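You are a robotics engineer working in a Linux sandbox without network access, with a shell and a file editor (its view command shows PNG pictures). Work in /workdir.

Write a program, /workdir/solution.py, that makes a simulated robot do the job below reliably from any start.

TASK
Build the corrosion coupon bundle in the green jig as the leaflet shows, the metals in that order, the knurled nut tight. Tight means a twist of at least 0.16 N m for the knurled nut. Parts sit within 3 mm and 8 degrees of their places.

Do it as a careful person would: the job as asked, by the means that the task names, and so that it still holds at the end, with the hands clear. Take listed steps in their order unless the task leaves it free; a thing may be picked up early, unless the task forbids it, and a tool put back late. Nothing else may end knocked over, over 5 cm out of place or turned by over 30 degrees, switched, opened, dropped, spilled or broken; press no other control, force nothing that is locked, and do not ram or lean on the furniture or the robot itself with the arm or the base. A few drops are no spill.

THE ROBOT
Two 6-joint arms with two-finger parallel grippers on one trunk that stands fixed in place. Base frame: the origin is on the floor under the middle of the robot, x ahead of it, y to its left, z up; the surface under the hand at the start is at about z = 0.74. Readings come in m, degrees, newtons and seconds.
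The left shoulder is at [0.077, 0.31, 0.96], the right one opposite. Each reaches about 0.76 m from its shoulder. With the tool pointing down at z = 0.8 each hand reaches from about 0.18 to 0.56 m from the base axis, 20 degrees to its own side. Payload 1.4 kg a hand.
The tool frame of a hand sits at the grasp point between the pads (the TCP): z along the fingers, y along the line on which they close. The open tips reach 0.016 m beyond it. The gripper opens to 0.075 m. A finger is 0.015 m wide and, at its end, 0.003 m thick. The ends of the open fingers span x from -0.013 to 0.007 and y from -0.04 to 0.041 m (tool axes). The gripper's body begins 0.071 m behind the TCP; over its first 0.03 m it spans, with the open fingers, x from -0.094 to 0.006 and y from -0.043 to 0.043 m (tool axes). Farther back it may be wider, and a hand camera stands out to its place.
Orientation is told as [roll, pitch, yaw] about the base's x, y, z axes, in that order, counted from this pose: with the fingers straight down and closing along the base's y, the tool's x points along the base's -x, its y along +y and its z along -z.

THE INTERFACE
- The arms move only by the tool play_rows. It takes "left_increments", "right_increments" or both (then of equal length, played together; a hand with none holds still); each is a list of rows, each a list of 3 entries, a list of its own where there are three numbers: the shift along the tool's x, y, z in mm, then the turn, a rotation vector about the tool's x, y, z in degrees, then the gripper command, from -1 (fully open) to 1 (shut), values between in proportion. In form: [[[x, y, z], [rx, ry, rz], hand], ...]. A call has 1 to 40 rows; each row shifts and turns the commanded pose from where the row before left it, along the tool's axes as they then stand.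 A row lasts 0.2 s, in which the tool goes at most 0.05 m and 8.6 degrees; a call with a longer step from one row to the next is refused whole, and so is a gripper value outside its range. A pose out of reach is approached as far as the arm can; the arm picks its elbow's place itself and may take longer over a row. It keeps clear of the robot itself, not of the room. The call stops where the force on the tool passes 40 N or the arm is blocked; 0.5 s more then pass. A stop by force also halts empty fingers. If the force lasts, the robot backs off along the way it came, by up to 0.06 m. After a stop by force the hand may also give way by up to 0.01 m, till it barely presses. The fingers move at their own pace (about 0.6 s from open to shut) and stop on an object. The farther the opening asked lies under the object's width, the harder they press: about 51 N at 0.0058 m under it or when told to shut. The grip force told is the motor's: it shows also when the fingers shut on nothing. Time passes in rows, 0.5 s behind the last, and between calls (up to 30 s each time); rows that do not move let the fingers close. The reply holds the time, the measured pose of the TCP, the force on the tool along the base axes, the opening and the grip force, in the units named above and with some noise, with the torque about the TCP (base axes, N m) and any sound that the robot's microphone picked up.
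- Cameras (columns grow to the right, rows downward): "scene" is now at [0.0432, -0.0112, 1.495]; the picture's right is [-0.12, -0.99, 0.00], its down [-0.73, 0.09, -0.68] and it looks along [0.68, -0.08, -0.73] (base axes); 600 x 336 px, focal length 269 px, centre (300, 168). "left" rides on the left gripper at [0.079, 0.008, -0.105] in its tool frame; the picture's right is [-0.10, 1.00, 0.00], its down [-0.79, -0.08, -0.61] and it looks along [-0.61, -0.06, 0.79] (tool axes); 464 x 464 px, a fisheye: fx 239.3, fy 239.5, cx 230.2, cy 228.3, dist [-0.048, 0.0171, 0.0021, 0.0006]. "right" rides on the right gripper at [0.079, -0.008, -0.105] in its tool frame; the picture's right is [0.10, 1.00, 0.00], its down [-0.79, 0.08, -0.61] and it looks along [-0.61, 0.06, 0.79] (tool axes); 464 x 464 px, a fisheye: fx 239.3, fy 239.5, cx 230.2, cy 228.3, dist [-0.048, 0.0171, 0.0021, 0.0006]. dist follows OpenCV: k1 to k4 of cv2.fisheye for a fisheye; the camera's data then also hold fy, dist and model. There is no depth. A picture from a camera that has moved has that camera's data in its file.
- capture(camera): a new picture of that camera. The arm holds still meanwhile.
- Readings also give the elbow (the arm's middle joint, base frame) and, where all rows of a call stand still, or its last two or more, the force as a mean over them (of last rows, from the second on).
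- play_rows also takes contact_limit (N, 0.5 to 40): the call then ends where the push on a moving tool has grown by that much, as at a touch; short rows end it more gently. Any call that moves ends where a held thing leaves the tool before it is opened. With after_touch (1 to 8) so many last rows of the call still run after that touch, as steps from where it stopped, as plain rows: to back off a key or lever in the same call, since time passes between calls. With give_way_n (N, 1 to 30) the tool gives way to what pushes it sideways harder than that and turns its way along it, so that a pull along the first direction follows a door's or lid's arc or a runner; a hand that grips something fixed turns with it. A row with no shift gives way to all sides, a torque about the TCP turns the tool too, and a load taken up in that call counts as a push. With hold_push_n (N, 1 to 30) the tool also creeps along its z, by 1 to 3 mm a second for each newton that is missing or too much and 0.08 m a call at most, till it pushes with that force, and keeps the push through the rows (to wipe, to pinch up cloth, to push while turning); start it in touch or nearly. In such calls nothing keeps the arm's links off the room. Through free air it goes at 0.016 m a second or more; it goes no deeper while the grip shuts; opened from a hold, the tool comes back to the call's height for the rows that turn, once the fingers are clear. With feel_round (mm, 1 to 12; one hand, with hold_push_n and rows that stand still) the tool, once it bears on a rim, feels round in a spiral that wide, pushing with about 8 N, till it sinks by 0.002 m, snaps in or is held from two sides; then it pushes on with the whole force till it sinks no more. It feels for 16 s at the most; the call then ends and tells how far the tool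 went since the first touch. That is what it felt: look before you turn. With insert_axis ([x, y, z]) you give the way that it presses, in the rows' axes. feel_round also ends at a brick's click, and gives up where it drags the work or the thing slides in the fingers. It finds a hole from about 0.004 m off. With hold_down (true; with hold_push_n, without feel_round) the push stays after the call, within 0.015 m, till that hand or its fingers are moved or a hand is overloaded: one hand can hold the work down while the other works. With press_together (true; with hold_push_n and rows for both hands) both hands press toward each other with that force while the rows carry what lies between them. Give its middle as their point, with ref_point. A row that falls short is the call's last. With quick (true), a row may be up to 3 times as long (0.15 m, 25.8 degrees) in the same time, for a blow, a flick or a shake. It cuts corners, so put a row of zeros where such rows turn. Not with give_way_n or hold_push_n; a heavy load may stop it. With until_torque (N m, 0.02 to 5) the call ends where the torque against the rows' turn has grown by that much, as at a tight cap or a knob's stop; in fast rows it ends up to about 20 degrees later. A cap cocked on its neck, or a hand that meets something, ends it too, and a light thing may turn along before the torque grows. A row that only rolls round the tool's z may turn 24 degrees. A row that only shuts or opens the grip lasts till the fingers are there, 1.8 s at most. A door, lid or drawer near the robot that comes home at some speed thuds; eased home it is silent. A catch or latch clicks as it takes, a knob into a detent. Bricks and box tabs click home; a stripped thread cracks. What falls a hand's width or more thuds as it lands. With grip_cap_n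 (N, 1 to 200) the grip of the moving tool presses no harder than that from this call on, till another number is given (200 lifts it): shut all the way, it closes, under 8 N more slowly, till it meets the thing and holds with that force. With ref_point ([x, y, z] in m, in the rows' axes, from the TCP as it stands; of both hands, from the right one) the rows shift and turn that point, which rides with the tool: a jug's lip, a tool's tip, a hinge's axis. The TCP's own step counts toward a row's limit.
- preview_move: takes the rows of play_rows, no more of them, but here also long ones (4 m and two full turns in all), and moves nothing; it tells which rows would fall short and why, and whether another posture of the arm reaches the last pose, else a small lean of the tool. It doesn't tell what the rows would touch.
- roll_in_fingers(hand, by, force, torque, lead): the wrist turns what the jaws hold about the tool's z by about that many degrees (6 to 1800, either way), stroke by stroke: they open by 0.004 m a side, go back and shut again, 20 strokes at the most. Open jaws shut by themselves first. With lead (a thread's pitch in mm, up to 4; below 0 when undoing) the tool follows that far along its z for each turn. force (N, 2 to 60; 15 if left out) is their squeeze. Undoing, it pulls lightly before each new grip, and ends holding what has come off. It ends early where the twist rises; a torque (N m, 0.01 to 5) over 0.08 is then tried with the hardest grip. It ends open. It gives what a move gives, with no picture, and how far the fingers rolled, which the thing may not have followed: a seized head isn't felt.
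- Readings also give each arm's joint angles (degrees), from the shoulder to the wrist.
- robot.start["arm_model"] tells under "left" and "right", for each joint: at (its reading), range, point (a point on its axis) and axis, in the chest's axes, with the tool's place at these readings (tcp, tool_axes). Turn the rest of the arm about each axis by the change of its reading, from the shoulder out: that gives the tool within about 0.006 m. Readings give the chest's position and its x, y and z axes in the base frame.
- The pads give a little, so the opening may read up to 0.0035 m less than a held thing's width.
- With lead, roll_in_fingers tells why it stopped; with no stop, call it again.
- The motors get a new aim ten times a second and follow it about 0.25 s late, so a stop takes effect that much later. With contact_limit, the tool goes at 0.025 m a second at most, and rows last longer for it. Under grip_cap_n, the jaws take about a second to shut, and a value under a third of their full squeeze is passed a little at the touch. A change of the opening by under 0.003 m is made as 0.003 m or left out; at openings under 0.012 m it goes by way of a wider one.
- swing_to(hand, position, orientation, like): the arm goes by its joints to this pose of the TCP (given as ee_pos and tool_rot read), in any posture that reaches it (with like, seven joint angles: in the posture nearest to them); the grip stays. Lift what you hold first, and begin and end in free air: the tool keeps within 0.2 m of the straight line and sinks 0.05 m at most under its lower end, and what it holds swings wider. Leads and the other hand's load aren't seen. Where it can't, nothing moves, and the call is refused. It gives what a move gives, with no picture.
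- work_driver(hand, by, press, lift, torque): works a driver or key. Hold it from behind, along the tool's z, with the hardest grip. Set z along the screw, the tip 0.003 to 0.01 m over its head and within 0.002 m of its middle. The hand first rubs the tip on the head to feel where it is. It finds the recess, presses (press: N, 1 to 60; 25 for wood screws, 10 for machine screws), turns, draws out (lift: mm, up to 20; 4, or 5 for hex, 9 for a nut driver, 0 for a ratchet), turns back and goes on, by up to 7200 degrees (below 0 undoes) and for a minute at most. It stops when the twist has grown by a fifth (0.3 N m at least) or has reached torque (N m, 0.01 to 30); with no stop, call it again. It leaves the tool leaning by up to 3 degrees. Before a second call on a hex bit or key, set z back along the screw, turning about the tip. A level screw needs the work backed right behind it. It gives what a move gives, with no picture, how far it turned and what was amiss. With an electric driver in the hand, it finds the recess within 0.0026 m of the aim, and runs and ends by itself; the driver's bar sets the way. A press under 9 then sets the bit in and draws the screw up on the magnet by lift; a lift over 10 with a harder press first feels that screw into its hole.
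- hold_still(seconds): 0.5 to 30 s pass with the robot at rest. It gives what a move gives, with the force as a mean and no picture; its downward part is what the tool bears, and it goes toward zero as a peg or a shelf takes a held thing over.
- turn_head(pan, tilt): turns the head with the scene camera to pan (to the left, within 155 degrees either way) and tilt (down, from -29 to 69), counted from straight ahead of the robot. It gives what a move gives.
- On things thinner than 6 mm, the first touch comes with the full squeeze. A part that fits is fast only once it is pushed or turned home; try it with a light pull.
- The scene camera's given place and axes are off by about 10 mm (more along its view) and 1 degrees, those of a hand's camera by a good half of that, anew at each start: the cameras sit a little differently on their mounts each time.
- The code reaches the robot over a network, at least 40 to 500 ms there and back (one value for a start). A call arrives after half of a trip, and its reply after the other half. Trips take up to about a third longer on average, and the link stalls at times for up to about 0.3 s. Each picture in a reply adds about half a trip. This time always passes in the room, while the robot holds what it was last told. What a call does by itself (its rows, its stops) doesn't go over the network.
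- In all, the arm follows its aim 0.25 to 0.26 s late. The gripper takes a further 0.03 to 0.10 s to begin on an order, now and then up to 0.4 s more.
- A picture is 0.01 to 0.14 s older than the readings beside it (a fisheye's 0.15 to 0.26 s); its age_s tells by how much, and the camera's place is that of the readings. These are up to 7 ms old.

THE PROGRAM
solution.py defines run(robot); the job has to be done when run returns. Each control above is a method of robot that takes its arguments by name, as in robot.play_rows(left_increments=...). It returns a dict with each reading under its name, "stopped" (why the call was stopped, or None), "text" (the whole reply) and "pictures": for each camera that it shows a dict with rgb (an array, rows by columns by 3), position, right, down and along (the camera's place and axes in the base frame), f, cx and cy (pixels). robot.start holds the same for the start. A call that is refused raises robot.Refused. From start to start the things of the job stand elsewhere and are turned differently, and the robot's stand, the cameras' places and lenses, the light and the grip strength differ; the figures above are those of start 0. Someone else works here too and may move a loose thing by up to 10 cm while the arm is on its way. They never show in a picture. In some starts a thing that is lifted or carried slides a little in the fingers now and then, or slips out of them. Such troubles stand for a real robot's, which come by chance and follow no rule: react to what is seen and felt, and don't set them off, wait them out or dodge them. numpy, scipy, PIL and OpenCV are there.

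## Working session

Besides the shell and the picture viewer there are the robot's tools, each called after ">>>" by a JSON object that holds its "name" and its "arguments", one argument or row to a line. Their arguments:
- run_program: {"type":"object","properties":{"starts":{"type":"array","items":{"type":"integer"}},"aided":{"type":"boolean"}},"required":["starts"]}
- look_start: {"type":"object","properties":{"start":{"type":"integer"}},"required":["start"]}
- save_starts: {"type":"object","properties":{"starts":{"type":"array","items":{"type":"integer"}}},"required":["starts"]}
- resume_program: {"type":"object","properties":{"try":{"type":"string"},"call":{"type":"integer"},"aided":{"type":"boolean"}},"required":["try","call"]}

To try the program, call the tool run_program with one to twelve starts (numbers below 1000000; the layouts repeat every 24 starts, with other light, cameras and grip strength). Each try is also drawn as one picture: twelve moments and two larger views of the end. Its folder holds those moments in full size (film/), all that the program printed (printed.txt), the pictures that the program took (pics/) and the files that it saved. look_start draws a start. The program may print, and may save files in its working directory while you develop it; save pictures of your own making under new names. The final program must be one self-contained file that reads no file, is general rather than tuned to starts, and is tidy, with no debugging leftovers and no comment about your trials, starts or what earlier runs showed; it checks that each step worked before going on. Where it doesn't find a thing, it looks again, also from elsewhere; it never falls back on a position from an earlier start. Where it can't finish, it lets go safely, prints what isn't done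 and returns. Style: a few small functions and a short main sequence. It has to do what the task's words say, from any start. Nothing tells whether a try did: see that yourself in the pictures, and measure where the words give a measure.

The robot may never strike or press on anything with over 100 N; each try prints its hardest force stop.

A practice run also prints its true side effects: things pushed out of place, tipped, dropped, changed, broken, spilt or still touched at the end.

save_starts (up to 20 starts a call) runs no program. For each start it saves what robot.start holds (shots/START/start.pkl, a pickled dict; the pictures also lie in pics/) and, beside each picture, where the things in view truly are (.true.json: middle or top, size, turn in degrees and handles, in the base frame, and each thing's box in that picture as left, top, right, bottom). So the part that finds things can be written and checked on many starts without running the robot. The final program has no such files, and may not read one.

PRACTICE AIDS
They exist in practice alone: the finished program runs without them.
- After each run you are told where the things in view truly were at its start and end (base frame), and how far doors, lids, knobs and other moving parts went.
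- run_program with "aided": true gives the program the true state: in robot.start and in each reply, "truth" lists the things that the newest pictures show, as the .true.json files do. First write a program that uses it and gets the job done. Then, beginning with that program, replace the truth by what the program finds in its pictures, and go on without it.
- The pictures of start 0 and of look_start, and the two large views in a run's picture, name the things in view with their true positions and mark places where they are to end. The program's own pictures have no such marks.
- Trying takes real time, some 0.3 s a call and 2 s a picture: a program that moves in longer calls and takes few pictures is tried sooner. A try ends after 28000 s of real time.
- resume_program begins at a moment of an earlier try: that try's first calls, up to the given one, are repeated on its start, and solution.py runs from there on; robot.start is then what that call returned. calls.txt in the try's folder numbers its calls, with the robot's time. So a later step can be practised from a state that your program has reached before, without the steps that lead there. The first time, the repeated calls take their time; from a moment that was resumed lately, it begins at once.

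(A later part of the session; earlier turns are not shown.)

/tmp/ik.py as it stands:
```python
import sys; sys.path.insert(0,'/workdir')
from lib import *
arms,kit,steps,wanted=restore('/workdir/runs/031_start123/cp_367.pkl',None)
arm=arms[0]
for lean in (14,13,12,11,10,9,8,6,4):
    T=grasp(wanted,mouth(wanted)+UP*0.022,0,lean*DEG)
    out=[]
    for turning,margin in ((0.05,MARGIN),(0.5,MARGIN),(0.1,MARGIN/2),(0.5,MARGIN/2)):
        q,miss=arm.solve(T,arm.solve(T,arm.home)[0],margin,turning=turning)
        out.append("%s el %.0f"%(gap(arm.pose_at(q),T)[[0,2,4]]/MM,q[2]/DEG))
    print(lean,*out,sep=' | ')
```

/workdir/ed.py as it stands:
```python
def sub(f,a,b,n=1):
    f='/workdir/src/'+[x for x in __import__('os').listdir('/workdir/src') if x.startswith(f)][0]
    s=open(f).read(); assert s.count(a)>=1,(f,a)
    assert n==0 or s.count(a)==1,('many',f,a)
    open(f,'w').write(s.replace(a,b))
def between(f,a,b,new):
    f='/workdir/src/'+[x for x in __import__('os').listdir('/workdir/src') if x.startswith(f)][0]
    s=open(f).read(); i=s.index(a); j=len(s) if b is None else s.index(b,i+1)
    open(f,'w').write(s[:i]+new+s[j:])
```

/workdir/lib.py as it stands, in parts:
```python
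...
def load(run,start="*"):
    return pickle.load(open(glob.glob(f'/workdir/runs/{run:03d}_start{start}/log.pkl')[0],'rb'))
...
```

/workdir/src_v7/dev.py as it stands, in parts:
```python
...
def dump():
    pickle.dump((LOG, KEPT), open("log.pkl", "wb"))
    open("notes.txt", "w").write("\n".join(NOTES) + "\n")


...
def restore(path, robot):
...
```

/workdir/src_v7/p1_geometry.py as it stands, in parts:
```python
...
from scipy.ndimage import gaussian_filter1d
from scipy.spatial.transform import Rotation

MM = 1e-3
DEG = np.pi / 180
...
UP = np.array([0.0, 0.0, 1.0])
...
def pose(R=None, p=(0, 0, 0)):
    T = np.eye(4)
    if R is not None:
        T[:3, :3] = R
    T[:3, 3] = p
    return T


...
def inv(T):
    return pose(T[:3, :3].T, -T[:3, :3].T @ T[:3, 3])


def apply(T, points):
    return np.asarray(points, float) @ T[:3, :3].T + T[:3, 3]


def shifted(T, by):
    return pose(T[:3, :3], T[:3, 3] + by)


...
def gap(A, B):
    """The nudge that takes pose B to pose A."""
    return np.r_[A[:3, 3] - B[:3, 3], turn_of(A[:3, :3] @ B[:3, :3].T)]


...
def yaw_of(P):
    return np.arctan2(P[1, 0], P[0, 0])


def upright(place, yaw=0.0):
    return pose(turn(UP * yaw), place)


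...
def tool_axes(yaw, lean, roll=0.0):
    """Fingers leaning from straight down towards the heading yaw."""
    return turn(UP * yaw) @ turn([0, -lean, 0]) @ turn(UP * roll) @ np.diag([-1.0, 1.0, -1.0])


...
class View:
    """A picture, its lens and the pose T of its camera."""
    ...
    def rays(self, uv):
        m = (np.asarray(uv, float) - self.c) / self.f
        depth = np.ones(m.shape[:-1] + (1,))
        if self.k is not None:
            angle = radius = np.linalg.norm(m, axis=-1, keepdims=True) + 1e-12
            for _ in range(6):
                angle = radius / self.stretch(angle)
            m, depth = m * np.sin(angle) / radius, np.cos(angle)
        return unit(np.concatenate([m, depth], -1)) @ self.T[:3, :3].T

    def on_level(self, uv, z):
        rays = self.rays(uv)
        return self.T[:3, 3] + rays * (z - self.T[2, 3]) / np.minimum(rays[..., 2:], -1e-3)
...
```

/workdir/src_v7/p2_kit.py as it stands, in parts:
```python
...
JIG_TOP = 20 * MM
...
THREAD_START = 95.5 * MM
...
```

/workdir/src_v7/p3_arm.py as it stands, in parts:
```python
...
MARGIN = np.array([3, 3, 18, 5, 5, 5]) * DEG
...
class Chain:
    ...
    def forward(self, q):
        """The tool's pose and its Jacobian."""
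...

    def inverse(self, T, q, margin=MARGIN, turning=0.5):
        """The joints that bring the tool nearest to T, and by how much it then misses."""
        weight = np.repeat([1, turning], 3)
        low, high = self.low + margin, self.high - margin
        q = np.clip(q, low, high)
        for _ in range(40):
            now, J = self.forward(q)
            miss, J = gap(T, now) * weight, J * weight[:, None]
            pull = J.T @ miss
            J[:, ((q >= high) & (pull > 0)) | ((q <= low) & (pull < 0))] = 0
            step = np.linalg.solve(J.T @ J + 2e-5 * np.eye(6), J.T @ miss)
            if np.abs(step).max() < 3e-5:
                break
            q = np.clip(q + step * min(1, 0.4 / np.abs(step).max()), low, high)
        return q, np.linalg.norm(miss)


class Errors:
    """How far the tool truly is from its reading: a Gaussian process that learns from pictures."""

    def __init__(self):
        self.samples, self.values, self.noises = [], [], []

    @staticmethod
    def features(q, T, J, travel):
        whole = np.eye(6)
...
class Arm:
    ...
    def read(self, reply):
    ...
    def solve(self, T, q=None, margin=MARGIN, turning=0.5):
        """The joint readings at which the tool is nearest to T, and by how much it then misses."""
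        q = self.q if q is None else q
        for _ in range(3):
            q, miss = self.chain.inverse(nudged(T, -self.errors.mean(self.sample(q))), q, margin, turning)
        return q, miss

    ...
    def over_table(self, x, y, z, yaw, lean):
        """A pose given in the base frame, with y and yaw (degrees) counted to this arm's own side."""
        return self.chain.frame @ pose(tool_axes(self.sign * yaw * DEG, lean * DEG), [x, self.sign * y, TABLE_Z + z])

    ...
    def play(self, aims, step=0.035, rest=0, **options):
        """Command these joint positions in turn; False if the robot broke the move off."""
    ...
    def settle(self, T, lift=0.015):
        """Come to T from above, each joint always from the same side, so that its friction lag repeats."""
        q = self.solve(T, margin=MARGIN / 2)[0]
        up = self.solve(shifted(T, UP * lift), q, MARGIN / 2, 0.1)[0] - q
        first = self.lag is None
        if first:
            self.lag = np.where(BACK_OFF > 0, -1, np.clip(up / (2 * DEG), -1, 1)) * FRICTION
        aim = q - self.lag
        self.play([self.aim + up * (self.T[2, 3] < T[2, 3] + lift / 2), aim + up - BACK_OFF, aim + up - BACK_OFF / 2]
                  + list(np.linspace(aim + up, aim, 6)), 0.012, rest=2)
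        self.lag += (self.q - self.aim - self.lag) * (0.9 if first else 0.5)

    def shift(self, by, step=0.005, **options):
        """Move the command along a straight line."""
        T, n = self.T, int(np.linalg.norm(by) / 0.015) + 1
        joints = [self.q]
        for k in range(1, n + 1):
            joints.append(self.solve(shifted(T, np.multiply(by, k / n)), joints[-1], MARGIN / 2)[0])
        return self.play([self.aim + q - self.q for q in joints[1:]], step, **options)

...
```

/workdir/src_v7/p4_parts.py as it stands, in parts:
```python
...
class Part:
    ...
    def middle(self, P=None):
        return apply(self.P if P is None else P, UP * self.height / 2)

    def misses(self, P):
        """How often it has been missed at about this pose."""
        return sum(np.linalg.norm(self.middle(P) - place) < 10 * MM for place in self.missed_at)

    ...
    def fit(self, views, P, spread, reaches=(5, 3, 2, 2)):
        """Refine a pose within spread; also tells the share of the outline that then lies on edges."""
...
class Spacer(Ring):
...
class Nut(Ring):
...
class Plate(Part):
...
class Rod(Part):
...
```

```bash
cd /workdir && python - <<'E'
from ed import *
sub('p3','''            pull = J.T @ miss
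            J[:, ((q >= high) & (pull > 0)) | ((q <= low) & (pull < 0))] = 0
            step = np.linalg.solve(J.T @ J + 2e-5 * np.eye(6), J.T @ miss)
''','''            for _ in range(6):
                step = np.linalg.solve(J.T @ J + 2e-5 * np.eye(6), J.T @ miss)
                barred = ((q >= high) & (step > 1e-9)) | ((q <= low) & (step < -1e-9))
                if not barred.any():
                    break
                J[:, barred] = 0
''')
E
OMP_NUM_THREADS=1 python /tmp/ik.py
cat > /tmp/ik2.py <<'E'
import sys; sys.path.insert(0,'/workdir')
from lib import *
import time
from scipy.optimize import least_squares
arms,kit,steps,wanted=restore('/workdir/runs/031_start123/cp_367.pkl',None)
rng=np.random.default_rng(1)
def old(self, T, q, margin=MARGIN, turning=0.5):
        weight = np.repeat([1, turning], 3)
        low, high = self.low + margin, self.high - margin
        q = np.clip(q, low, high)
        for _ in range(40):
            now, J = self.forward(q)
            miss, J = gap(T, now) * weight, J * weight[:, None]
            pull = J.T @ miss
            J[:, ((q >= high) & (pull > 0)) | ((q <= low) & (pull < 0))] = 0
            step = np.linalg.solve(J.T @ J + 2e-5 * np.eye(6), J.T @ miss)
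            if np.abs(step).max() < 3e-5:
                break
            q = np.clip(q + step * min(1, 0.4 / np.abs(step).max()), low, high)
        return q, np.linalg.norm(miss)
R=[];tt=[0,0]
for i in range(400):
    arm=arms[i%2]; c=arm.chain
    T=arm.over_table(rng.uniform(.25,.7),rng.uniform(-.1,.55),rng.uniform(0,.2),rng.uniform(-130,130),rng.uniform(-30,55))
    turning=(0.5,0.05)[i//2%2]
    t=time.time(); q0=old(c,T,arm.home)[0]; q1,m1=old(c,T,q0,MARGIN,turning); tt[0]+=time.time()-t
    t=time.time(); q0=c.inverse(T,arm.home)[0]; q2,m2=c.inverse(T,q0,MARGIN,turning); tt[1]+=time.time()-t
    w=np.repeat([1,turning],3)
    best=min(np.linalg.norm(least_squares(lambda q:gap(T,c.forward(q)[0])*w,q,bounds=(c.low+MARGIN-1e-9,c.high-MARGIN+1e-9)).fun) for q in (q1,q2))
    R.append([best,m1,m2,turning])
R=np.array(R)
for lo,hi in((0,.0005),(.0005,.005),(.005,.02),(.02,1)):
    s=(R[:,0]>=lo)&(R[:,0]<hi)
    print(lo,hi,s.sum(),'old bad',((R[s,1]-R[s,0])>.002).sum(),'new bad',((R[s,2]-R[s,0])>.002).sum(), np.sort(R[s,2]-R[s,0])[-4:]*1000)
print(tt)
E
OMP_NUM_THREADS=1 python /tmp/ik2.py
```

```text
14 | [-0.  0.  0.] el 46 | [-0.  0.  0.] el 46 | [-0.  0.  0.] el 46 | [-0.  0.  0.] el 46
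13 | [-0.  0.  0.] el 43 | [-0.  0.  0.] el 43 | [-0.  0.  0.] el 43 | [-0.  0.  0.] el 43
12 | [-0.  -0.  -0.9] el 40 | [-0.2 -0.1 -0.1] el 40 | [-0.  0.  0.] el 40 | [-0.  0.  0.] el 40
11 | [ -0.1  -0.1 -13.7] el 40 | [-2.7 -1.1 -2.5] el 40 | [-0.  0.  0.] el 36 | [-0.  0.  0.] el 36
10 | [ -0.3  -0.1 -26.5] el 40 | [-5.2 -2.1 -4.9] el 40 | [-0.  -0.  -0.9] el 31 | [-0.2 -0.1 -0.2] el 31
9 | [ -0.4  -0.2 -39.3] el 40 | [-7.7 -3.  -7.3] el 40 | [ -0.5  -0.2 -12.3] el 31 | [-2.7 -1.1 -2.6] el 31
8 | [ -0.5  -0.2 -52.2] el 40 | [-10.3  -4.   -9.7] el 40 | [ -1.   -0.4 -23.6] el 31 | [-5.3 -2.  -4.9] el 31
6 | [ -0.8  -0.3 -78.1] el 40 | [-15.4  -5.8 -14.3] el 40 | [ -2.   -0.8 -46.4] el 31 | [-10.4  -3.9  -9.6] el 31
4 | [  -1.1   -0.4 -103.9] el 40 | [-50.4  34.7  40.8] el 40 | [-37.3   8.3  41.1] el 31 | [-37.5  26.1  30.8] el 31
0 0.0005 198 old bad 0 new bad 0 [0. 0. 0. 0.]
0.0005 0.005 16 old bad 6 new bad 1 [ 0.  0.  0. 24.]
0.005 0.02 49 old bad 23 new bad 9 [44.1 56.7 75.3 77.1]
0.02 1 137 old bad 47 new bad 29 [123.3 127.2 132.2 147. ]
[1.8090014457702637, 1.0986888408660889]
```

```bash
cd /workdir && python - <<'E'
from ed import *
between('p3','    def inverse(','class Errors','''    def inverse(self, T, q, margin=MARGIN, turning=0.5):
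        """The joints that bring the tool nearest to T, and by how much it then misses."""
        weight = np.repeat([1, turning], 3)
        low, high = self.low + margin, self.high - margin
        q, step, least = np.clip(q, low, high), np.zeros(6), np.inf
        for _ in range(50):
            now, J = self.forward(q + step)
            miss = gap(T, now) * weight
            if np.linalg.norm(miss) < least:
                q, least = q + step, np.linalg.norm(miss)
                room = np.maximum(low - q, -0.4), np.minimum(high - q, 0.4)
                step = lsq_linear(np.vstack([J * weight[:, None], 0.0045 * np.eye(6)]), np.r_[miss, np.zeros(6)], room, "bvls").x
            else:
                step = step / 2
            if np.abs(step).max() < 3e-5:
                break
        return q, least


''')
sub('p1','from scipy.spatial','from scipy.optimize import lsq_linear\nfrom scipy.spatial')
E
OMP_NUM_THREADS=1 python /tmp/ik.py;OMP_NUM_THREADS=1 python /tmp/ik2.py
```

```text
14 | [-0.  0.  0.] el 46 | [-0.  0.  0.] el 46 | [-0.  0.  0.] el 46 | [-0.  0.  0.] el 46
13 | [-0.  0.  0.] el 43 | [-0.  0.  0.] el 43 | [-0.  0.  0.] el 43 | [-0.  0.  0.] el 43
12 | [-0.  -0.  -0.9] el 40 | [-0.2 -0.1 -0.1] el 40 | [-0.  0.  0.] el 40 | [-0.  0.  0.] el 40
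11 | [ -0.1  -0.1 -13.7] el 40 | [-2.7 -1.1 -2.5] el 40 | [-0.  0.  0.] el 36 | [-0.  0.  0.] el 36
10 | [ -0.3  -0.1 -26.5] el 40 | [-5.2 -2.1 -4.9] el 40 | [-0.  -0.  -0.9] el 31 | [-0.2 -0.1 -0.2] el 31
9 | [ -0.4  -0.2 -39.3] el 40 | [-7.7 -3.  -7.3] el 40 | [ -0.5  -0.2 -12.3] el 31 | [-2.7 -1.1 -2.6] el 31
8 | [ -0.5  -0.2 -52.2] el 40 | [-10.3  -4.   -9.7] el 40 | [ -1.   -0.4 -23.6] el 31 | [-5.3 -2.  -4.9] el 31
6 | [ -0.8  -0.3 -78.1] el 40 | [-15.4  -5.8 -14.3] el 40 | [ -2.   -0.8 -46.4] el 31 | [-10.4  -3.9  -9.6] el 31
4 | [  -1.1   -0.4 -103.9] el 40 | [-20.6  -7.6 -18.9] el 40 | [ -3.   -1.1 -69.2] el 31 | [-15.5  -5.7 -14.2] el 31
0 0.0005 198 old bad 0 new bad 0 [0. 0. 0. 0.]
0.0005 0.005 16 old bad 6 new bad 0 [0. 0. 0. 0.]
0.005 0.02 49 old bad 23 new bad 0 [0. 0. 0. 0.]
0.02 1 137 old bad 47 new bad 0 [0. 0. 0. 0.]
[1.7504498958587646, 1.820600986480713]
```

```bash
cd /workdir && python - <<'E'
from ed import *
sub('p3','''        q = self.solve(T, margin=MARGIN / 2)[0]
''','''        q = self.solve(T, None, MARGIN / 2, 0.1)[0]
''')
sub('p3','joints[-1], MARGIN / 2)[0])\n        return self.play([self.aim + q','joints[-1], MARGIN / 2, 0.1)[0])\n        return self.play([self.aim + q')
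E
ls runs | awk -F_ '{print $1}' | uniq -c | tail -14; du -sh runs; df -h /workdir | tail -1; python - <<'E'
import pickle
log,kept=pickle.load(open('/workdir/runs/031_start143/log.pkl','rb'))
for t in log[582][2]['truth']: print(t)
E
```

```text
     12 018
      8 019
      4 020
      8 021
      6 022
      1 023
      1 024
     12 025
      1 026
      1 027
      1 028
      1 029
     12 030
     12 031
13G	runs
/dev/vda        252G   15G   67G  18% /
{'name': 'tie rod', 'centre': [0.505, -0.15, 0.795], 'size': [0.013, 0.015, 0.094], 'yaw': -90.0, 'tilt': 0, 'foot_top_z': [0.748, 0.842]}
{'name': 'end plate', 'centre': [0.505, -0.15, 0.762], 'size': [0.051, 0.025, 0.003], 'yaw': 92.0, 'tilt': 0, 'foot_top_z': [0.76, 0.764]}
{'name': 'copper coupon', 'centre': [0.505, -0.15, 0.773], 'size': [0.051, 0.025, 0.003], 'yaw': 90.0, 'tilt': 0, 'foot_top_z': [0.771, 0.775]}
{'name': 'lead coupon', 'centre': [0.505, -0.15, 0.784], 'size': [0.051, 0.025, 0.003], 'yaw': -90.0, 'tilt': 0, 'foot_top_z': [0.782, 0.786]}
{'name': 'brass coupon', 'centre': [0.505, -0.15, 0.795], 'size': [0.051, 0.025, 0.003], 'yaw': 91.0, 'tilt': 0, 'foot_top_z': [0.793, 0.797]}
{'name': 'spacer', 'centre': [0.505, -0.15, 0.823], 'size': [0.014, 0.014, 0.008], 'yaw': -99.0, 'tilt': 0, 'foot_top_z': [0.819, 0.827]}
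{'name': 'iron coupon', 'centre': [0.505, -0.15, 0.806], 'size': [0.051, 0.025, 0.003], 'yaw': -88.0, 'tilt': 0, 'foot_top_z': [0.804, 0.808]}
{'name': 'aluminium coupon', 'centre': [0.505, -0.15, 0.817], 'size': [0.051, 0.025, 0.003], 'yaw': 91.0, 'tilt': 0, 'foot_top_z': [0.815, 0.819]}
{'name': 'spacer', 'centre': [0.505, -0.15, 0.811], 'size': [0.014, 0.014, 0.008], 'yaw': -150.0, 'tilt': 0, 'foot_top_z': [0.807, 0.815]}
{'name': 'end plate', 'centre': [0.504, -0.15, 0.828], 'size': [0.051, 0.025, 0.003], 'yaw': 90.0, 'tilt': 0, 'foot_top_z': [0.827, 0.83]}
{'name': 'knurled nut', 'centre': [0.503, -0.152, 0.856], 'size': [0.026, 0.026, 0.013], 'yaw': 66.0, 'tilt': 1, 'foot_top_z': [0.849, 0.862]}
```

```bash
cd /workdir && cat > mkholds.py <<'E'
# the pictures of held and of seated parts, with the truth, from the aided runs
from lib import *
import re
H=[];S=[]
for d in sorted(glob.glob('runs/0[123]*_*')):
    if int(d[5:8])<16: continue
    try: log,kept=pickle.load(open(d+'/log.pkl','rb')); L=open(d+'/notes.txt').read().splitlines()
    except Exception: continue
    if not log[0][2].get('truth'): continue
    K={k['n']:k for k in kept}
    rod=[t for l in log[:60] for t in l[2].get('truth') or [] if t['name']=='tie rod' and t['centre'][2]<0.792]
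    if not rod or log[0][2]['t']>1: continue
    jig=np.array([0.505,round((rod[0]['centre'][1]+0.125)/0.05)*0.05,0.74])
    def shot(n):
        k=K[n]; return dict(n=n,pic=log[n][2]['pictures'][k['side']],T=k['T'],free=k['free'],mount=k['mount'],width=k['width'],
            truth=[dict(t,centre=np.array(t['centre'])-jig) for t in log[n][2]['truth']])
    cur=None;name=None
    for l in L:
        w=l.split()
        if len(w)<3 or not re.match(r'\[\d+\]',w[0]): continue
        n=int(w[0][1:-1])
        if w[1]=='PLAN': name=' '.join(l.split('[')[1].split()[2:]); cur=dict(run=d[5:],name=name,shots=[]); H.append(cur)
        if w[1] in('FERRY','DRAW','BLOCKED','LOST'): cur=None
        if w[1]=='hold' and cur is not None and len(cur['shots'])<3 and n in K:
            s=shot(n); s['grip']=np.array(l.split('[')[2].split(']')[0].split(),float)*MM; s['share']=float(w[2]); cur['shots'].append(s)
        if w[1]=='SEATED' and n in K: S.append(dict(shot(n),run=d[5:],name=name,line=l))
H=[h for h in H if len(h['shots'])>1]
pickle.dump(H,open('holds.pkl','wb')); pickle.dump(S,open('seats.pkl','wb')); print(len(H),len(S))
E
OMP_NUM_THREADS=1 python mkholds.py; ls -la holds.pkl seats.pkl; free -g
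```

```text
739 738
-rw-r--r-- 1 agent agent 1498657299 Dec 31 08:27 holds.pkl
-rw-r--r-- 1 agent agent  498879948 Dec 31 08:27 seats.pkl
               total        used        free      shared  buff/cache   available
Mem:               3           0           2           0           0           3
Swap:              0           0           0
```

```bash
cd /workdir && mkdir -p hd && python - <<'E'
import pickle,collections
H=pickle.load(open('holds.pkl','rb')); D=collections.defaultdict(list)
for h in H: D[h['run']].append(h)
for k,v in D.items(): pickle.dump(v,open(f'hd/{k}.pkl','wb'))
E
rm holds.pkl; cat > th.py <<'E'
# true slides between the pick-up and the first look over the jig
from lib import *
def mk(name):
    return Rod((0,0,0)) if 'rod' in name else Nut((0,0,0)) if 'nut' in name else Spacer((0,0,0)) if 'spacer' in name else Plate((0,0,0),0,name)
def view_of(s):
    v=View(s['pic']); v.T=s['T']; v.free=np.unpackbits(s['free']).reshape(v.free.shape); return v
def true_of(h,s,part,P):
    ts=[t for t in s['truth'] if t['name']==h['name']]
    return min(ts,key=lambda t:np.linalg.norm(t['centre']-part.middle(P))) if ts else None
def first_grip(h,part):
    s=h['shots'][0]; T=s['T']@inv(s['mount']); p=apply(T,s['grip'])
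    t=true_of(h,s,part,upright(p)); yaw=yaw_of(T@pose(tool_axes(0,0)))
    if t is None: return None
    if isinstance(part,Plate): yaw=t['yaw']*DEG+np.pi/2
    if isinstance(part,Rod): yaw=t['yaw']*DEG+np.pi/2
    return inv(T)@upright(p,yaw)
def holds():
    for f in sorted(glob.glob('/workdir/hd/*.pkl')):
        for h in pickle.load(open(f,'rb')):
            part=mk(h['name']); g=first_grip(h,part)
            if g is not None: yield h,part,g
if __name__=='__main__':
    import collections
    E=collections.defaultdict(list)
    for h,part,g in holds():
        e=[]
        for s in h['shots'][:3]:
            P=s['T']@inv(s['mount'])@g; t=true_of(h,s,part,P)
            if t is None: break
            e.append(np.r_[(t['centre']-part.middle(P))/MM,t['tilt'],np.degrees(np.arccos(min(1,P[2,2]))),s['share']*100])
        if len(e)<3: continue
        e=np.array(e); E[type(part).__name__].append(e)
        if np.abs(e[1:,:3]).max()>2.4 or np.abs(e[1:,3]-e[1:,4]).max()>3.5: print(h['run'],h['shots'][1]['n'],h['name'],*e)
    for k,v in E.items(): v=np.array(v); print(k,len(v),'mean',*np.median(v,0),'sd',*(1.5*np.median(np.abs(v-np.median(v,0)),0)))
E
OMP_NUM_THREADS=1 python th.py
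```

```text
018_start1 241 brass coupon [ 0.4 -1.   1.   0.   0.  88. ] [-2.3 -0.5  1.1  1.   0.8 81. ] [-2.6 -0.6  1.   1.   0.3 82. ]
018_start1 332 spacer [ 1.7  0.4 -0.5  1.   0.  49. ] [ 2.4  0.6 -1.5  1.   0.4 64. ] [ 1.9  0.5 -1.2  1.   0.2 64. ]
018_start13 147 spacer [ 2.9 -0.5 -2.7  0.   0.  69. ] [ 2.5  1.7 -3.   1.   0.4 53. ] [ 2.7  1.8 -3.   0.   0.1 57. ]
018_start13 271 spacer [ 3.  -1.1 -1.1  0.   0.  65. ] [ 0.7 -1.4 -0.9  2.   0.6 61. ] [ 2.3  2.4 -0.4  4.   1.4 72. ]
018_start13 305 iron coupon [-0.3 -4.9  1.   0.   0.  71. ] [-5.3  0.2  1.5  1.   0.9 86. ] [-5.3  0.5  1.4  0.   0.5 92. ]
018_start18 278 spacer [ 2.7  5.6  1.6  0.   0.  64. ] [ 2.4  0.7 -0.9  1.   0.7 61. ] [ 2.6 -0.3 -0.8  0.   0.3 58. ]
018_start2 349 spacer [ 1.2  0.   0.3  0.   0.  44. ] [ 0.5  4.1 -2.5  1.   1.3 76. ] [ 1.2  0.4 -1.5  1.   0.5 62. ]
018_start2 393 knurled nut [  0.3  -0.5  -0.8   0.    0.  100. ] [ 2.8 -1.8 -0.5  1.   1.  93. ] [ 0.7 -0.3 -0.5  0.   0.4 93. ]
018_start4 220 brass coupon [ 0.4 -1.5  0.9  1.   0.  91. ] [ 1.3 -1.9  3.8  1.   0.8 70. ] [-0.8 -0.1  0.5  1.   1.  76. ]
018_start4 426 knurled nut [  0.5   0.8  -0.3   0.    0.  100. ] [ 1.1 -0.  -3.4  1.   0.4 98. ] [ 1.8  0.3 -1.3  1.   0.6 98. ]
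018_start7 210 brass coupon [-0.3  0.8  0.9  0.   0.  97. ] [-2.  -0.9  0.1  1.   0.9 89. ] [-2.4 -0.6  0.7  0.   0.5 85. ]
020_start13 210 spacer [ 0.5  2.3  0.4  0.   0.  38. ] [ 3.2  1.6 -0.6  0.   0.4 64. ] [ 3.1  1.6 -0.4  1.   0.6 53. ]
020_start4 391 knurled nut [-0.5 -1.2  0.6  0.   0.  98. ] [-1.1 -1.2 -3.1  1.   1.1 79. ] [-0.1 -0.1 -0.3  1.   0.8 95. ]
022_start50 698 copper coupon [ -0.1   0.4  -0.1 180.    0.  100. ] [ -1.1   0.2   0.6 179.    0.9  80. ] [ -0.2   0.1   0.1 179.    0.7  77. ]
022_start50 903 iron coupon [ -0.3  -0.8   0.1 180.    0.   96. ] [ -0.3  -0.4  -0.1 180.    0.6  80. ] [ -0.    0.2   0.4 180.    0.4  71. ]
022_start57 589 copper coupon [ -0.1   0.9   0.6 180.    0.   96. ] [ -1.6  -0.5   0.2 179.    0.4  90. ] [ -1.3  -0.4   0.8 179.    1.3  65. ]
022_start61 692 spacer [ 0.2  2.8  0.9  0.   0.  34. ] [ 3.9  0.1 -0.2  1.   0.8 72. ] [ 3.5 -0.6  0.4  0.   0.1 78. ]
025_start80 242 lead coupon [ -0.5  -0.9   0.3 180.    0.   95. ] [ -0.7  -0.1   0.5 179.    0.6  91. ] [ -0.1   1.2  -1.1 180.    0.4  83. ]
025_start84 170 spacer [ 2.6  0.9  0.6  1.   0.  45. ] [ 2.4 -0.2 -0.3  1.   1.3 83. ] [ 2.8 -0.3  0.5  1.   0.2 75. ]
025_start84 240 spacer [ 3.9  1.1  0.2  0.   0.  16. ] [ 4.1 -0.5 -0.2  1.   1.3 22. ] [ 4.4 -0.2  0.2  0.   0.4 78. ]
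025_start85 178 spacer [ 2.9 -0.4 -2.9  0.   0.  81. ] [ 1.9 -0.4 -2.8  0.   0.4 65. ] [ 2.7 -0.  -2.7  0.   0.6 62. ]
025_start85 336 spacer [-0.5  0.2  0.7  0.   0.  35. ] [-0.5 -0.8 -2.8  1.   0.4 75. ] [ 1.2 -0.5 -1.   1.   0.3 78. ]
025_start85 453 spacer [ 1.7  0.4 -1.3  0.   0.  81. ] [-2.7 -0.4  0.7  1.   0.9 67. ] [-2.4  0.1  0.4  1.   0.3 58. ]
025_start86 195 copper coupon [  1.2  -2.4   0.5 180.    0.   99. ] [ -0.8  -0.    0.2 179.    1.2  70. ] [ -1.2  -0.2   0.1 179.    1.   70. ]
025_start87 315 spacer [ 2.9  2.3  0.2  0.   0.  42. ] [ 3.1 -0.2 -0.5  0.   0.4 60. ] [ 3.5 -0.6  0.   1.   0.6 50. ]
025_start87 338 iron coupon [ 0.3 -4.7  1.9  1.   0.  82. ] [ -4.7  -0.7   1.    0.    0.6 100. ] [-4.8 -0.4  1.9  1.   0.2 97. ]
025_start87 457 spacer [ 1.7  1.4  2.   0.   0.  39. ] [ 3.3 -0.5 -0.4  1.   0.6 48. ] [ 3.5 -0.4  0.4  1.   0.4 48. ]
025_start87 577 knurled nut [ -0.9  -0.1   0.1   0.    0.  100. ] [-0.4 -0.4 -2.1  4.   0.6 87. ] [ -1.   -0.1  -1.6   4.    0.4 100. ]
025_start92 102 spacer [ 1.7  1.3 -3.3  0.   0.  66. ] [ 2.5 -0.7 -4.1  0.   0.2 69. ] [ 3.1 -0.5 -4.2  1.   0.3 66. ]
030_start100 256 spacer [ 4.4 -0.4  1.9  1.   0.  30. ] [ 4.5 -0.4 -0.3  1.   0.8 72. ] [ 4.9 -0.4 -0.5  1.   0.3 72. ]
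030_start101 375 spacer [ 3.1  2.1 -0.3  0.   0.  37. ] [ 2.6 -0.2  0.3  1.   0.9 65. ] [ 3.  -0.4 -0.1  1.   0.6 71. ]
030_start103 131 copper coupon [-0.3 -0.   0.3  0.   0.  99. ] [ 2.2 -2.4  4.2  1.   1.4 80. ] [-0.2 -0.2  0.3  0.   0.4 86. ]
030_start103 220 spacer [-1.7 -2.5 -1.1  0.   0.  46. ] [-4.4 -0.5 -0.2  0.   0.4 33. ] [-3.2  1.1  0.9  0.   0.4 39. ]
030_start112 234 brass coupon [ 0.  -0.7  1.2  0.   0.  85. ] [-2.7  0.1 -0.3  1.   0.2 75. ] [-2.2  0.   1.   0.   0.4 72. ]
030_start118 171 lead coupon [-0.3  1.5  0.6  0.   0.  67. ] [-2.5 -0.4  0.8  3.   2.9 72. ] [-3.1  0.1  0.2  2.   1.8 77. ]
030_start118 279 spacer [-0.9 -2.7 -3.9  0.   0.  35. ] [-3.  -1.9  0.   1.   0.7 69. ] [-4.7 -0.6 -0.8  0.   0.3 74. ]
031_start118 73 end plate [ 0.  -0.3  0.6  0.   0.  89. ] [ 0.5 -0.4 -2.6  0.   0.4 80. ] [ 0.  -0.  -1.5  1.   1.2 86. ]
031_start118 193 lead coupon [ 0.5  2.4  0.5  0.   0.  62. ] [-2.4 -0.8  0.5  3.   2.6 78. ] [-2.6  0.   0.5  1.   1.1 82. ]
031_start118 267 spacer [ 5.5 -0.1 -0.1  1.   0.  36. ] [ 4.6 -0.  -1.7  0.   0.8 62. ] [ 4.6 -0.3 -1.2  1.   0.2 53. ]
031_start118 443 spacer [ 2.1 -1.3 -4.4  0.   0.  52. ] [ 0.6 -2.4  0.3  1.   2.2 70. ] [-0.6 -1.8  0.5  2.   0.5 63. ]
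031_start143 582 knurled nut [  0.4   1.4   1.4   0.    0.  100. ] [-0.8 -0.8 -6.2  1.   0.7 27. ] [-1.1 -0.5 -5.8  1.   0.4 34. ]
Rod 56 mean [-0.1  0.1 -0.4  0.   0.  69. ] [ 0.1 -0.1 -0.7  0.   0.5 88. ] [ 0.1 -0.1 -0.5  1.   0.4 88. ] sd [0.1 0.3 0.  0.  0.  7.5] [0.4 0.4 0.5 0.  0.2 6. ] [0.4 0.4 0.5 0.  0.3 6. ]
Plate 344 mean [ 0.1 -0.1  0.5  0.   0.  90. ] [-0.7 -0.2  0.   1.   0.6 83. ] [-0.6 -0.2  0.2  1.   0.7 83. ] sd [0.5 0.9 0.4 0.  0.  9. ] [0.6 0.4 0.5 0.  0.4 9.8] [0.6 0.4 0.4 0.  0.4 9. ]
Spacer 298 mean [-0.1 -0.  -0.1  0.   0.  69. ] [-0.3 -0.3 -0.2  1.   0.6 70. ] [-0.2 -0.2 -0.2  1.   0.5 70. ] sd [ 1.1  0.8  0.9  0.   0.  15. ] [0.7 0.4 0.5 0.  0.4 9. ] [ 0.8  0.4  0.6  0.   0.3 10.5]
Nut 40 mean [ -0.3   0.1   0.5   0.    0.  100. ] [-0.5 -0.3 -0.   1.   0.8 97.5] [-0.4 -0.4 -0.2  1.   0.5 97. ] sd [1.  1.  1.1 0.  0.  0. ] [0.6 0.5 0.7 0.  0.4 3.8] [0.6 0.5 0.5 0.  0.2 4.5]
```

```bash
cd /workdir && cat > th2.py <<'E'
from th import *
import collections,sys
def note(*a): pass
import lib; lib.note=note; lib.keep=note
def old(part,view,P):
    across = 1.5 if isinstance(part, Rod) else 0.1
    return part.fit([view], P, np.array([1.5, across, 0.1, 10, 10, 20]))
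def tight(part,view,P):
    rod=isinstance(part, Rod)
    return part.fit([view], P, (1.5,1.5,0.1,10,10,20) if rod else (1.5, 0.1, 0.1, 3, 3, 20))
def multi(pen,zs=(3,6,9)):
    def f(part,view,P):
        rod=isinstance(part, Rod)
        fits=[tight(part,view,P)]
        for z in zs:
            Q,s=part.fit([view],shifted(P,-UP*z*MM),(0.5,0.5,1.5,10,10,20) if rod else (0.4,0.1,1.5,3,3,20))
            fits.append((Q,s-pen))
        Q,s=max(fits,key=lambda f:f[1])
        return Q,s
    return f
V=dict(old=old,tight=tight,m1=multi(0.1),m2=multi(0.2))
E=collections.defaultdict(list)
for i,(h,part,g0) in enumerate(holds()):
    if len(h['shots'])<3 or i%2!=int(sys.argv[1]): continue
    views=[view_of(s) for s in h['shots'][1:3]]
    for slid in (0,3,6):
      for name,f in V.items():
        g=g0.copy(); e=[]
        for k,(s,v) in enumerate(zip(h['shots'][1:3],views)):
            T=s['T']@inv(s['mount']); P=T@g
            t=true_of(h,s,part,P)
            if t is None: break
            if k==0: P=shifted(P,UP*slid*MM)
            P,share=f(part,v,P); g=inv(T)@P
            e.append(np.r_[(t['centre']-part.middle(P))/MM,np.degrees(np.arccos(min(1,(P[:3,:3]@g0[:3,:3].T@T[:3,:3].T)[2,2]))),share])
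        if len(e)==2: E[type(part).__name__,slid,name].append((h['run'],h['shots'][1]['n'],e))
pickle.dump(dict(E),open(f'/tmp/th2_{sys.argv[1]}.pkl','wb'))
E
cat > th3.py <<'E'
import pickle,numpy as np
np.set_printoptions(precision=2,suppress=True)
A,B=[pickle.load(open(f'/tmp/th2_{k}.pkl','rb')) for k in (0,1)]
for k in sorted(A):
    e=np.array([x[2][1] for x in A[k]+B[k]]); r=np.hypot(e[:,0],e[:,1])
    print(k,len(e),'xy med %.2f >1.5: %d >2.5: %d  |z| med %.2f >2: %d >3.5: %d tilt %.2f max %.1f share %.2f'%(np.median(r),(r>1.5).sum(),(r>2.5).sum(),np.median(abs(e[:,2])),(abs(e[:,2])>2).sum(),(abs(e[:,2])>3.5).sum(),np.median(e[:,3]),e[:,3].max(),np.median(e[:,4])))
E
export OMP_NUM_THREADS=1; time (python th2.py 0 & python th2.py 1; wait); python th3.py
```

```text
('Nut', 0, 'm1') 40 xy med 0.83 >1.5: 4 >2.5: 0  |z| med 0.36 >2: 0 >3.5: 0 tilt 0.06 max 0.1 share 0.97
('Nut', 0, 'm2') 40 xy med 0.83 >1.5: 4 >2.5: 0  |z| med 0.36 >2: 0 >3.5: 0 tilt 0.06 max 0.1 share 0.97
('Nut', 0, 'old') 40 xy med 0.83 >1.5: 5 >2.5: 0  |z| med 0.37 >2: 1 >3.5: 1 tilt 0.34 max 1.2 share 0.97
('Nut', 0, 'tight') 40 xy med 0.83 >1.5: 5 >2.5: 0  |z| med 0.36 >2: 1 >3.5: 1 tilt 0.06 max 0.1 share 0.96
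('Nut', 3, 'm1') 40 xy med 1.01 >1.5: 12 >2.5: 4  |z| med 0.44 >2: 7 >3.5: 0 tilt 0.07 max 0.1 share 0.95
('Nut', 3, 'm2') 40 xy med 1.44 >1.5: 19 >2.5: 14  |z| med 2.15 >2: 21 >3.5: 1 tilt 0.10 max 0.2 share 0.92
('Nut', 3, 'old') 40 xy med 3.29 >1.5: 34 >2.5: 27  |z| med 3.09 >2: 39 >3.5: 7 tilt 1.08 max 1.8 share 0.85
('Nut', 3, 'tight') 40 xy med 3.22 >1.5: 34 >2.5: 26  |z| med 3.09 >2: 39 >3.5: 7 tilt 0.10 max 0.2 share 0.77
('Nut', 6, 'm1') 40 xy med 0.74 >1.5: 3 >2.5: 0  |z| med 0.36 >2: 0 >3.5: 0 tilt 0.05 max 0.1 share 0.97
('Nut', 6, 'm2') 40 xy med 0.74 >1.5: 3 >2.5: 0  |z| med 0.36 >2: 0 >3.5: 0 tilt 0.05 max 0.1 share 0.97
('Nut', 6, 'old') 40 xy med 1.83 >1.5: 23 >2.5: 18  |z| med 6.16 >2: 40 >3.5: 40 tilt 0.27 max 0.5 share 0.30
('Nut', 6, 'tight') 40 xy med 1.88 >1.5: 24 >2.5: 18  |z| med 6.16 >2: 40 >3.5: 40 tilt 0.02 max 0.0 share 0.30
('Plate', 0, 'm1') 344 xy med 0.77 >1.5: 34 >2.5: 4  |z| med 0.35 >2: 0 >3.5: 0 tilt 0.16 max 0.6 share 0.83
('Plate', 0, 'm2') 344 xy med 0.77 >1.5: 35 >2.5: 5  |z| med 0.35 >2: 0 >3.5: 0 tilt 0.16 max 0.5 share 0.83
('Plate', 0, 'old') 344 xy med 0.76 >1.5: 33 >2.5: 4  |z| med 0.33 >2: 0 >3.5: 0 tilt 0.73 max 2.8 share 0.83
('Plate', 0, 'tight') 344 xy med 0.77 >1.5: 35 >2.5: 5  |z| med 0.35 >2: 0 >3.5: 0 tilt 0.16 max 0.5 share 0.83
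('Plate', 3, 'm1') 344 xy med 2.58 >1.5: 264 >2.5: 176  |z| med 2.53 >2: 259 >3.5: 12 tilt 0.38 max 0.6 share 0.83
('Plate', 3, 'm2') 344 xy med 2.78 >1.5: 290 >2.5: 189  |z| med 2.64 >2: 296 >3.5: 17 tilt 0.39 max 0.6 share 0.82
('Plate', 3, 'old') 344 xy med 3.02 >1.5: 323 >2.5: 217  |z| med 2.73 >2: 334 >3.5: 24 tilt 2.12 max 3.6 share 0.82
('Plate', 3, 'tight') 344 xy med 2.89 >1.5: 313 >2.5: 204  |z| med 2.71 >2: 329 >3.5: 19 tilt 0.39 max 0.6 share 0.80
('Plate', 6, 'm1') 344 xy med 0.80 >1.5: 38 >2.5: 4  |z| med 0.34 >2: 3 >3.5: 0 tilt 0.14 max 0.7 share 0.82
('Plate', 6, 'm2') 344 xy med 0.80 >1.5: 43 >2.5: 8  |z| med 0.36 >2: 9 >3.5: 6 tilt 0.14 max 0.7 share 0.82
('Plate', 6, 'old') 344 xy med 3.44 >1.5: 272 >2.5: 216  |z| med 5.80 >2: 344 >3.5: 344 tilt 0.38 max 3.2 share 0.39
('Plate', 6, 'tight') 344 xy med 3.08 >1.5: 265 >2.5: 214  |z| med 5.81 >2: 344 >3.5: 344 tilt 0.03 max 0.3 share 0.38
('Rod', 0, 'm1') 56 xy med 0.50 >1.5: 0 >2.5: 0  |z| med 0.54 >2: 0 >3.5: 0 tilt 0.24 max 0.9 share 0.88
('Rod', 0, 'm2') 56 xy med 0.50 >1.5: 0 >2.5: 0  |z| med 0.54 >2: 0 >3.5: 0 tilt 0.24 max 0.9 share 0.88
('Rod', 0, 'old') 56 xy med 0.50 >1.5: 0 >2.5: 0  |z| med 0.54 >2: 0 >3.5: 0 tilt 0.24 max 0.9 share 0.88
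('Rod', 0, 'tight') 56 xy med 0.50 >1.5: 0 >2.5: 0  |z| med 0.54 >2: 0 >3.5: 0 tilt 0.24 max 0.9 share 0.88
('Rod', 3, 'm1') 56 xy med 1.81 >1.5: 42 >2.5: 14  |z| med 3.47 >2: 49 >3.5: 26 tilt 0.28 max 0.9 share 0.86
('Rod', 3, 'm2') 56 xy med 2.03 >1.5: 48 >2.5: 18  |z| med 3.52 >2: 55 >3.5: 32 tilt 0.28 max 0.9 share 0.86
('Rod', 3, 'old') 56 xy med 2.03 >1.5: 48 >2.5: 18  |z| med 3.52 >2: 55 >3.5: 32 tilt 0.28 max 0.9 share 0.86
('Rod', 3, 'tight') 56 xy med 2.03 >1.5: 48 >2.5: 18  |z| med 3.52 >2: 55 >3.5: 32 tilt 0.28 max 0.9 share 0.86
('Rod', 6, 'm1') 56 xy med 1.76 >1.5: 29 >2.5: 24  |z| med 3.14 >2: 28 >3.5: 28 tilt 0.26 max 0.9 share 0.86
('Rod', 6, 'm2') 56 xy med 3.41 >1.5: 46 >2.5: 42  |z| med 6.43 >2: 46 >3.5: 46 tilt 0.23 max 0.9 share 0.85
('Rod', 6, 'old') 56 xy med 3.81 >1.5: 54 >2.5: 50  |z| med 6.51 >2: 56 >3.5: 56 tilt 0.29 max 1.9 share 0.84
('Rod', 6, 'tight') 56 xy med 3.81 >1.5: 54 >2.5: 50  |z| med 6.51 >2: 56 >3.5: 56 tilt 0.29 max 1.9 share 0.84
('Spacer', 0, 'm1') 298 xy med 0.71 >1.5: 23 >2.5: 5  |z| med 0.36 >2: 4 >3.5: 2 tilt 0.04 max 0.1 share 0.69
('Spacer', 0, 'm2') 298 xy med 0.71 >1.5: 23 >2.5: 5  |z| med 0.36 >2: 4 >3.5: 2 tilt 0.04 max 0.1 share 0.69
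('Spacer', 0, 'old') 298 xy med 0.70 >1.5: 25 >2.5: 7  |z| med 0.36 >2: 3 >3.5: 1 tilt 0.43 max 1.0 share 0.71
('Spacer', 0, 'tight') 298 xy med 0.71 >1.5: 23 >2.5: 6  |z| med 0.36 >2: 3 >3.5: 1 tilt 0.04 max 0.1 share 0.69
('Spacer', 3, 'm1') 298 xy med 0.93 >1.5: 87 >2.5: 44  |z| med 0.51 >2: 62 >3.5: 13 tilt 0.04 max 0.1 share 0.69
('Spacer', 3, 'm2') 298 xy med 1.24 >1.5: 138 >2.5: 92  |z| med 0.95 >2: 127 >3.5: 36 tilt 0.04 max 0.1 share 0.65
('Spacer', 3, 'old') 298 xy med 3.07 >1.5: 248 >2.5: 185  |z| med 3.16 >2: 297 >3.5: 87 tilt 0.20 max 0.8 share 0.49
('Spacer', 3, 'tight') 298 xy med 3.04 >1.5: 248 >2.5: 184  |z| med 3.17 >2: 297 >3.5: 88 tilt 0.02 max 0.1 share 0.48
('Spacer', 6, 'm1') 298 xy med 0.80 >1.5: 48 >2.5: 18  |z| med 0.42 >2: 14 >3.5: 7 tilt 0.04 max 0.1 share 0.69
('Spacer', 6, 'm2') 298 xy med 0.86 >1.5: 62 >2.5: 29  |z| med 0.45 >2: 25 >3.5: 16 tilt 0.04 max 0.1 share 0.69
('Spacer', 6, 'old') 298 xy med 2.64 >1.5: 219 >2.5: 154  |z| med 6.21 >2: 298 >3.5: 298 tilt 0.12 max 0.4 share 0.32
('Spacer', 6, 'tight') 298 xy med 2.64 >1.5: 219 >2.5: 155  |z| med 6.21 >2: 298 >3.5: 298 tilt 0.01 max 0.0 share 0.32
real	1m44.667s
user	3m24.148s
sys	0m2.512s
```

```bash
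cd /workdir && python - <<'E'
import pickle
log,kept=pickle.load(open('/workdir/runs/031_start143/log.pkl','rb'))
for n in range(584,604):
    r=log[n][2]
    if log[n][0]=='capture': print(n,[(t['name'][:5],t['centre'],t['tilt']) for t in r['truth'] if t['name'] in('tie rod','knurled nut','aluminium coupon')])
    else: print(n,len(log[n][1]['right_increments']),r['right_ee_pos'],r['right_contact_force'],r['right_width'],[l for l in r['text'].splitlines() if 'sound' in l or 'hear' in l])
E
```

```text
584 [('tie r', [0.505, -0.15, 0.795], 0), ('alumi', [0.505, -0.149, 0.817], 0), ('knurl', [0.503, -0.153, 0.849], 1)]
585 12 [0.5008, -0.1525, 0.8596] [6.6, 1.3, 6.8] 0.0246 []
586 [('tie r', [0.504, -0.15, 0.795], 1), ('alumi', [0.503, -0.151, 0.817], 1), ('knurl', [0.503, -0.151, 0.843], 1)]
587 2 [0.5012, -0.1534, 0.859] [2.1, 0.4, 5.8] 0.0246 []
588 2 [0.5012, -0.1534, 0.8587] [1.5, 0.7, 7.8] 0.0246 []
589 [('tie r', [0.504, -0.15, 0.795], 1), ('alumi', [0.503, -0.151, 0.817], 1), ('knurl', [0.503, -0.151, 0.843], 1)]
590 12 [0.5028, -0.1539, 0.8691] [4.1, 1.3, 13.1] 0.0246 []
591 [('tie r', [0.507, -0.152, 0.807], 2), ('alumi', [0.506, -0.152, 0.828], 1), ('knurl', [0.506, -0.152, 0.854], 1)]
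592 12 [0.4954, -0.1554, 0.8678] [2.3, 1.0, 17.8] 0.0245 []
593 [('tie r', [0.503, -0.152, 0.806], 7), ('alumi', [0.501, -0.152, 0.828], 7), ('knurl', [0.498, -0.153, 0.853], 7)]
594 12 [0.5019, -0.1534, 0.8678] [1.9, 1.0, 19.0] 0.0245 []
595 [('tie r', [0.512, -0.149, 0.807], 8), ('alumi', [0.509, -0.15, 0.828], 8), ('knurl', [0.505, -0.151, 0.854], 8)]
596 7 [0.4976, -0.153, 0.8627] [-0.5, -0.3, 29.7] 0.0245 []
597 [('tie r', [0.51, -0.148, 0.807], 10), ('alumi', [0.507, -0.149, 0.828], 9), ('knurl', [0.503, -0.15, 0.853], 10)]
598 13 [0.4914, -0.1544, 0.8647] [0.7, 1.1, 16.4] 0.024 []
599 [('tie r', [0.508, -0.148, 0.806], 18), ('alumi', [0.502, -0.15, 0.827], 18), ('knurl', [0.494, -0.152, 0.851], 18)]
600 12 [0.5015, -0.1542, 0.8599] [4.5, 0.9, 8.2] 0.0232 []
601 [('tie r', [0.527, -0.146, 0.803], 30), ('alumi', [0.516, -0.149, 0.822], 30), ('knurl', [0.504, -0.153, 0.844], 30)]
602 12 [0.5119, -0.1486, 0.8614] [5.3, 1.9, -1.5] 0.0232 []
603 [('tie r', [0.539, -0.139, 0.805], 32), ('alumi', [0.528, -0.142, 0.823], 32), ('knurl', [0.515, -0.147, 0.845], 32)]
```

```bash
cd /workdir && python - <<'E'
import glob,collections,numpy as np
np.set_printoptions(precision=1,suppress=True,linewidth=200)
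D=collections.defaultdict(list)
for d in sorted(glob.glob('runs/0[23]*_*')):
    if int(d[5:8])<22: continue
    try: L=open(d+'/notes.txt').read().splitlines()
    except: continue
    for l in L:
        w=l.split()
        if len(w)<3: continue
        if w[1]=='PLAN': name=w[2] if w[2] in('spacer','tie','knurled') else 'plate'
        if w[1]=='entered':
            v=np.array(l.split('[')[2].split(']')[0].split(),float); D[name].append((v,d[5:],w[0]))
for k,v in D.items():
    a=np.array([x[0] for x in v]); print(k,'depth hist',np.histogram(-a[:,2],np.arange(-2,11))[0])
    e=a[a[:,2]<-4]; print('  lateral when entered',np.histogram(np.hypot(e[:,0],e[:,1]),[0,1,2,2.5,3,3.5,4,5,20])[0],[(x[1],x[2],x[0]) for x in v if x[0][2]<-4 and np.hypot(*x[0][:2])>3])
E
```

```text
tie depth hist [ 0  0  2  1  1  0  0 12 13 14  1  0]
  lateral when entered [31  9  0  0  0  0  0  0] []
plate depth hist [  1   7  43  17   2   0   0  62 107  72  23   3]
  lateral when entered [182  72   8   2   1   0   0   2] [('022_start51', '[214]', array([-0.8, -2.9, -7.4])), ('030_start109', '[470]', array([-6.6, -2.3, -5.4])), ('031_start123', '[428]', array([-10.3,   6.8,  -7.3]))]
spacer depth hist [  0   3   7  10   2   0   0  55 107  53  14   2]
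  lateral when entered [173  54   2   2   0   0   0   0] []
knurled depth hist [ 0  0  4  5  1  0  1 11 22  0  0  0]
  lateral when entered [22 11  1  0  0  0  0  0] []
```

```bash
cd /workdir && cat > ts.py <<'E'
# seat check: positives are the seated views, negatives the view before (the part is not there yet)
from th import *
import lib,collections
def note(*a): pass
lib.note=note; lib.keep=note
S=pickle.load(open('seats.pkl','rb'))
def level(s):
    c=[t for t in s['truth'] if np.hypot(*t['centre'][:2])<0.006 and t['name']!='tie rod' and t['tilt'] in (0,1,2,178,179,180)]
    return max(c,key=lambda t:t['centre'][2]) if c else None
R=[]
for i,s in enumerate(S):
    if 'rod' in s['name']: continue
    t=level(s)
    if t is None or t['name']!=s['name']: print('odd',s['run'],s['n'],s['line'][:70]); continue
    v=view_of(s); top=round((t['centre'][2]+t['size'][2]/2-JIG_TOP)/MM)
    k=round((top-3)/11) if isinstance(mk(s['name']),Plate) else round(top/11)
    def sh(part,z,spread=(1,1,0.3,5,5,50)): return part.fit([v],upright(UP*z),spread)[1]
    pl,sp,nut=Plate((0,0,0),0,'p'),Spacer((0,0,0)),Nut((0,0,0))
    if 'nut' in s['name']: R.append(('nut',1,sh(nut,THREAD_START),0,s['run'],s['n']))
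    elif 'spacer' in s['name']:
        z=JIG_TOP+(11*k-8)*MM
        R.append(('spacer',1,sh(sp,z),sh(sp,z-11*MM),s['run'],s['n']))
        R.append(('plate',0,sh(pl,z+8*MM),sh(pl,z-3*MM),s['run'],s['n']))
    else:
        z=JIG_TOP+11*k*MM
        R.append(('plate',1,sh(pl,z),sh(pl,z-11*MM),s['run'],s['n']))
        if k<6: R.append(('spacer',0,sh(sp,z+3*MM),sh(sp,z-8*MM),s['run'],s['n']))
        else: R.append(('nut',0,sh(nut,THREAD_START),0,s['run'],s['n']))
pickle.dump(R,open('/tmp/ts.pkl','wb'))
np.set_printoptions(precision=2)
for kind in('plate','spacer','nut'):
  for pos in (1,0):
    a=np.array([r[2:4] for r in R if r[:2]==(kind,pos)]); q=[0,1,5,50,95,99,100]
    print(kind,pos,len(a),'share',np.percentile(a[:,0],q),'lower',np.percentile(a[:,1],q),'diff',np.percentile(a[:,0]-a[:,1],q))
E
OMP_NUM_THREADS=1 python ts.py
```

```text
odd 031_start123 432 [432] SEATED aluminium coupon 0.4 true-est space [ 0.8  1.2 -6.9] tilt
odd 031_start143 609 [609] SEATED knurled nut 0.24 true-est lead  [  7.2  34.2 -64. ] tilt 
odd 031_start143 680 [680] SEATED knurled nut 0.18 
plate 1 343 share [0.39 0.52 0.56 0.68 0.86 0.91 0.94] lower [0.25 0.27 0.33 0.46 0.61 0.66 0.82] diff [-0.13 -0.06  0.05  0.23  0.45  0.54  0.65]
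plate 0 298 share [0.17 0.17 0.21 0.33 0.47 0.5  0.52] lower [0.19 0.37 0.48 0.61 0.77 0.81 0.83] diff [-0.64 -0.6  -0.49 -0.26 -0.1   0.03  0.14]
spacer 1 298 share [0.56 0.58 0.63 0.74 0.83 0.88 0.94] lower [0.2  0.23 0.27 0.39 0.56 0.62 0.64] diff [0.02 0.06 0.16 0.35 0.5  0.58 0.58]
spacer 0 302 share [0.15 0.18 0.21 0.35 0.48 0.56 0.58] lower [0.12 0.15 0.18 0.29 0.44 0.5  0.56] diff [-0.24 -0.2  -0.09  0.06  0.21  0.26  0.27]
nut 1 39 share [0.8  0.8  0.8  0.88 0.94 0.96 0.97] lower [0. 0. 0. 0. 0. 0. 0.] diff [0.8  0.8  0.8  0.88 0.94 0.96 0.97]
nut 0 41 share [0.08 0.08 0.09 0.24 0.42 0.46 0.48] lower [0. 0. 0. 0. 0. 0. 0.] diff [0.08 0.08 0.09 0.24 0.42 0.46 0.48]
```

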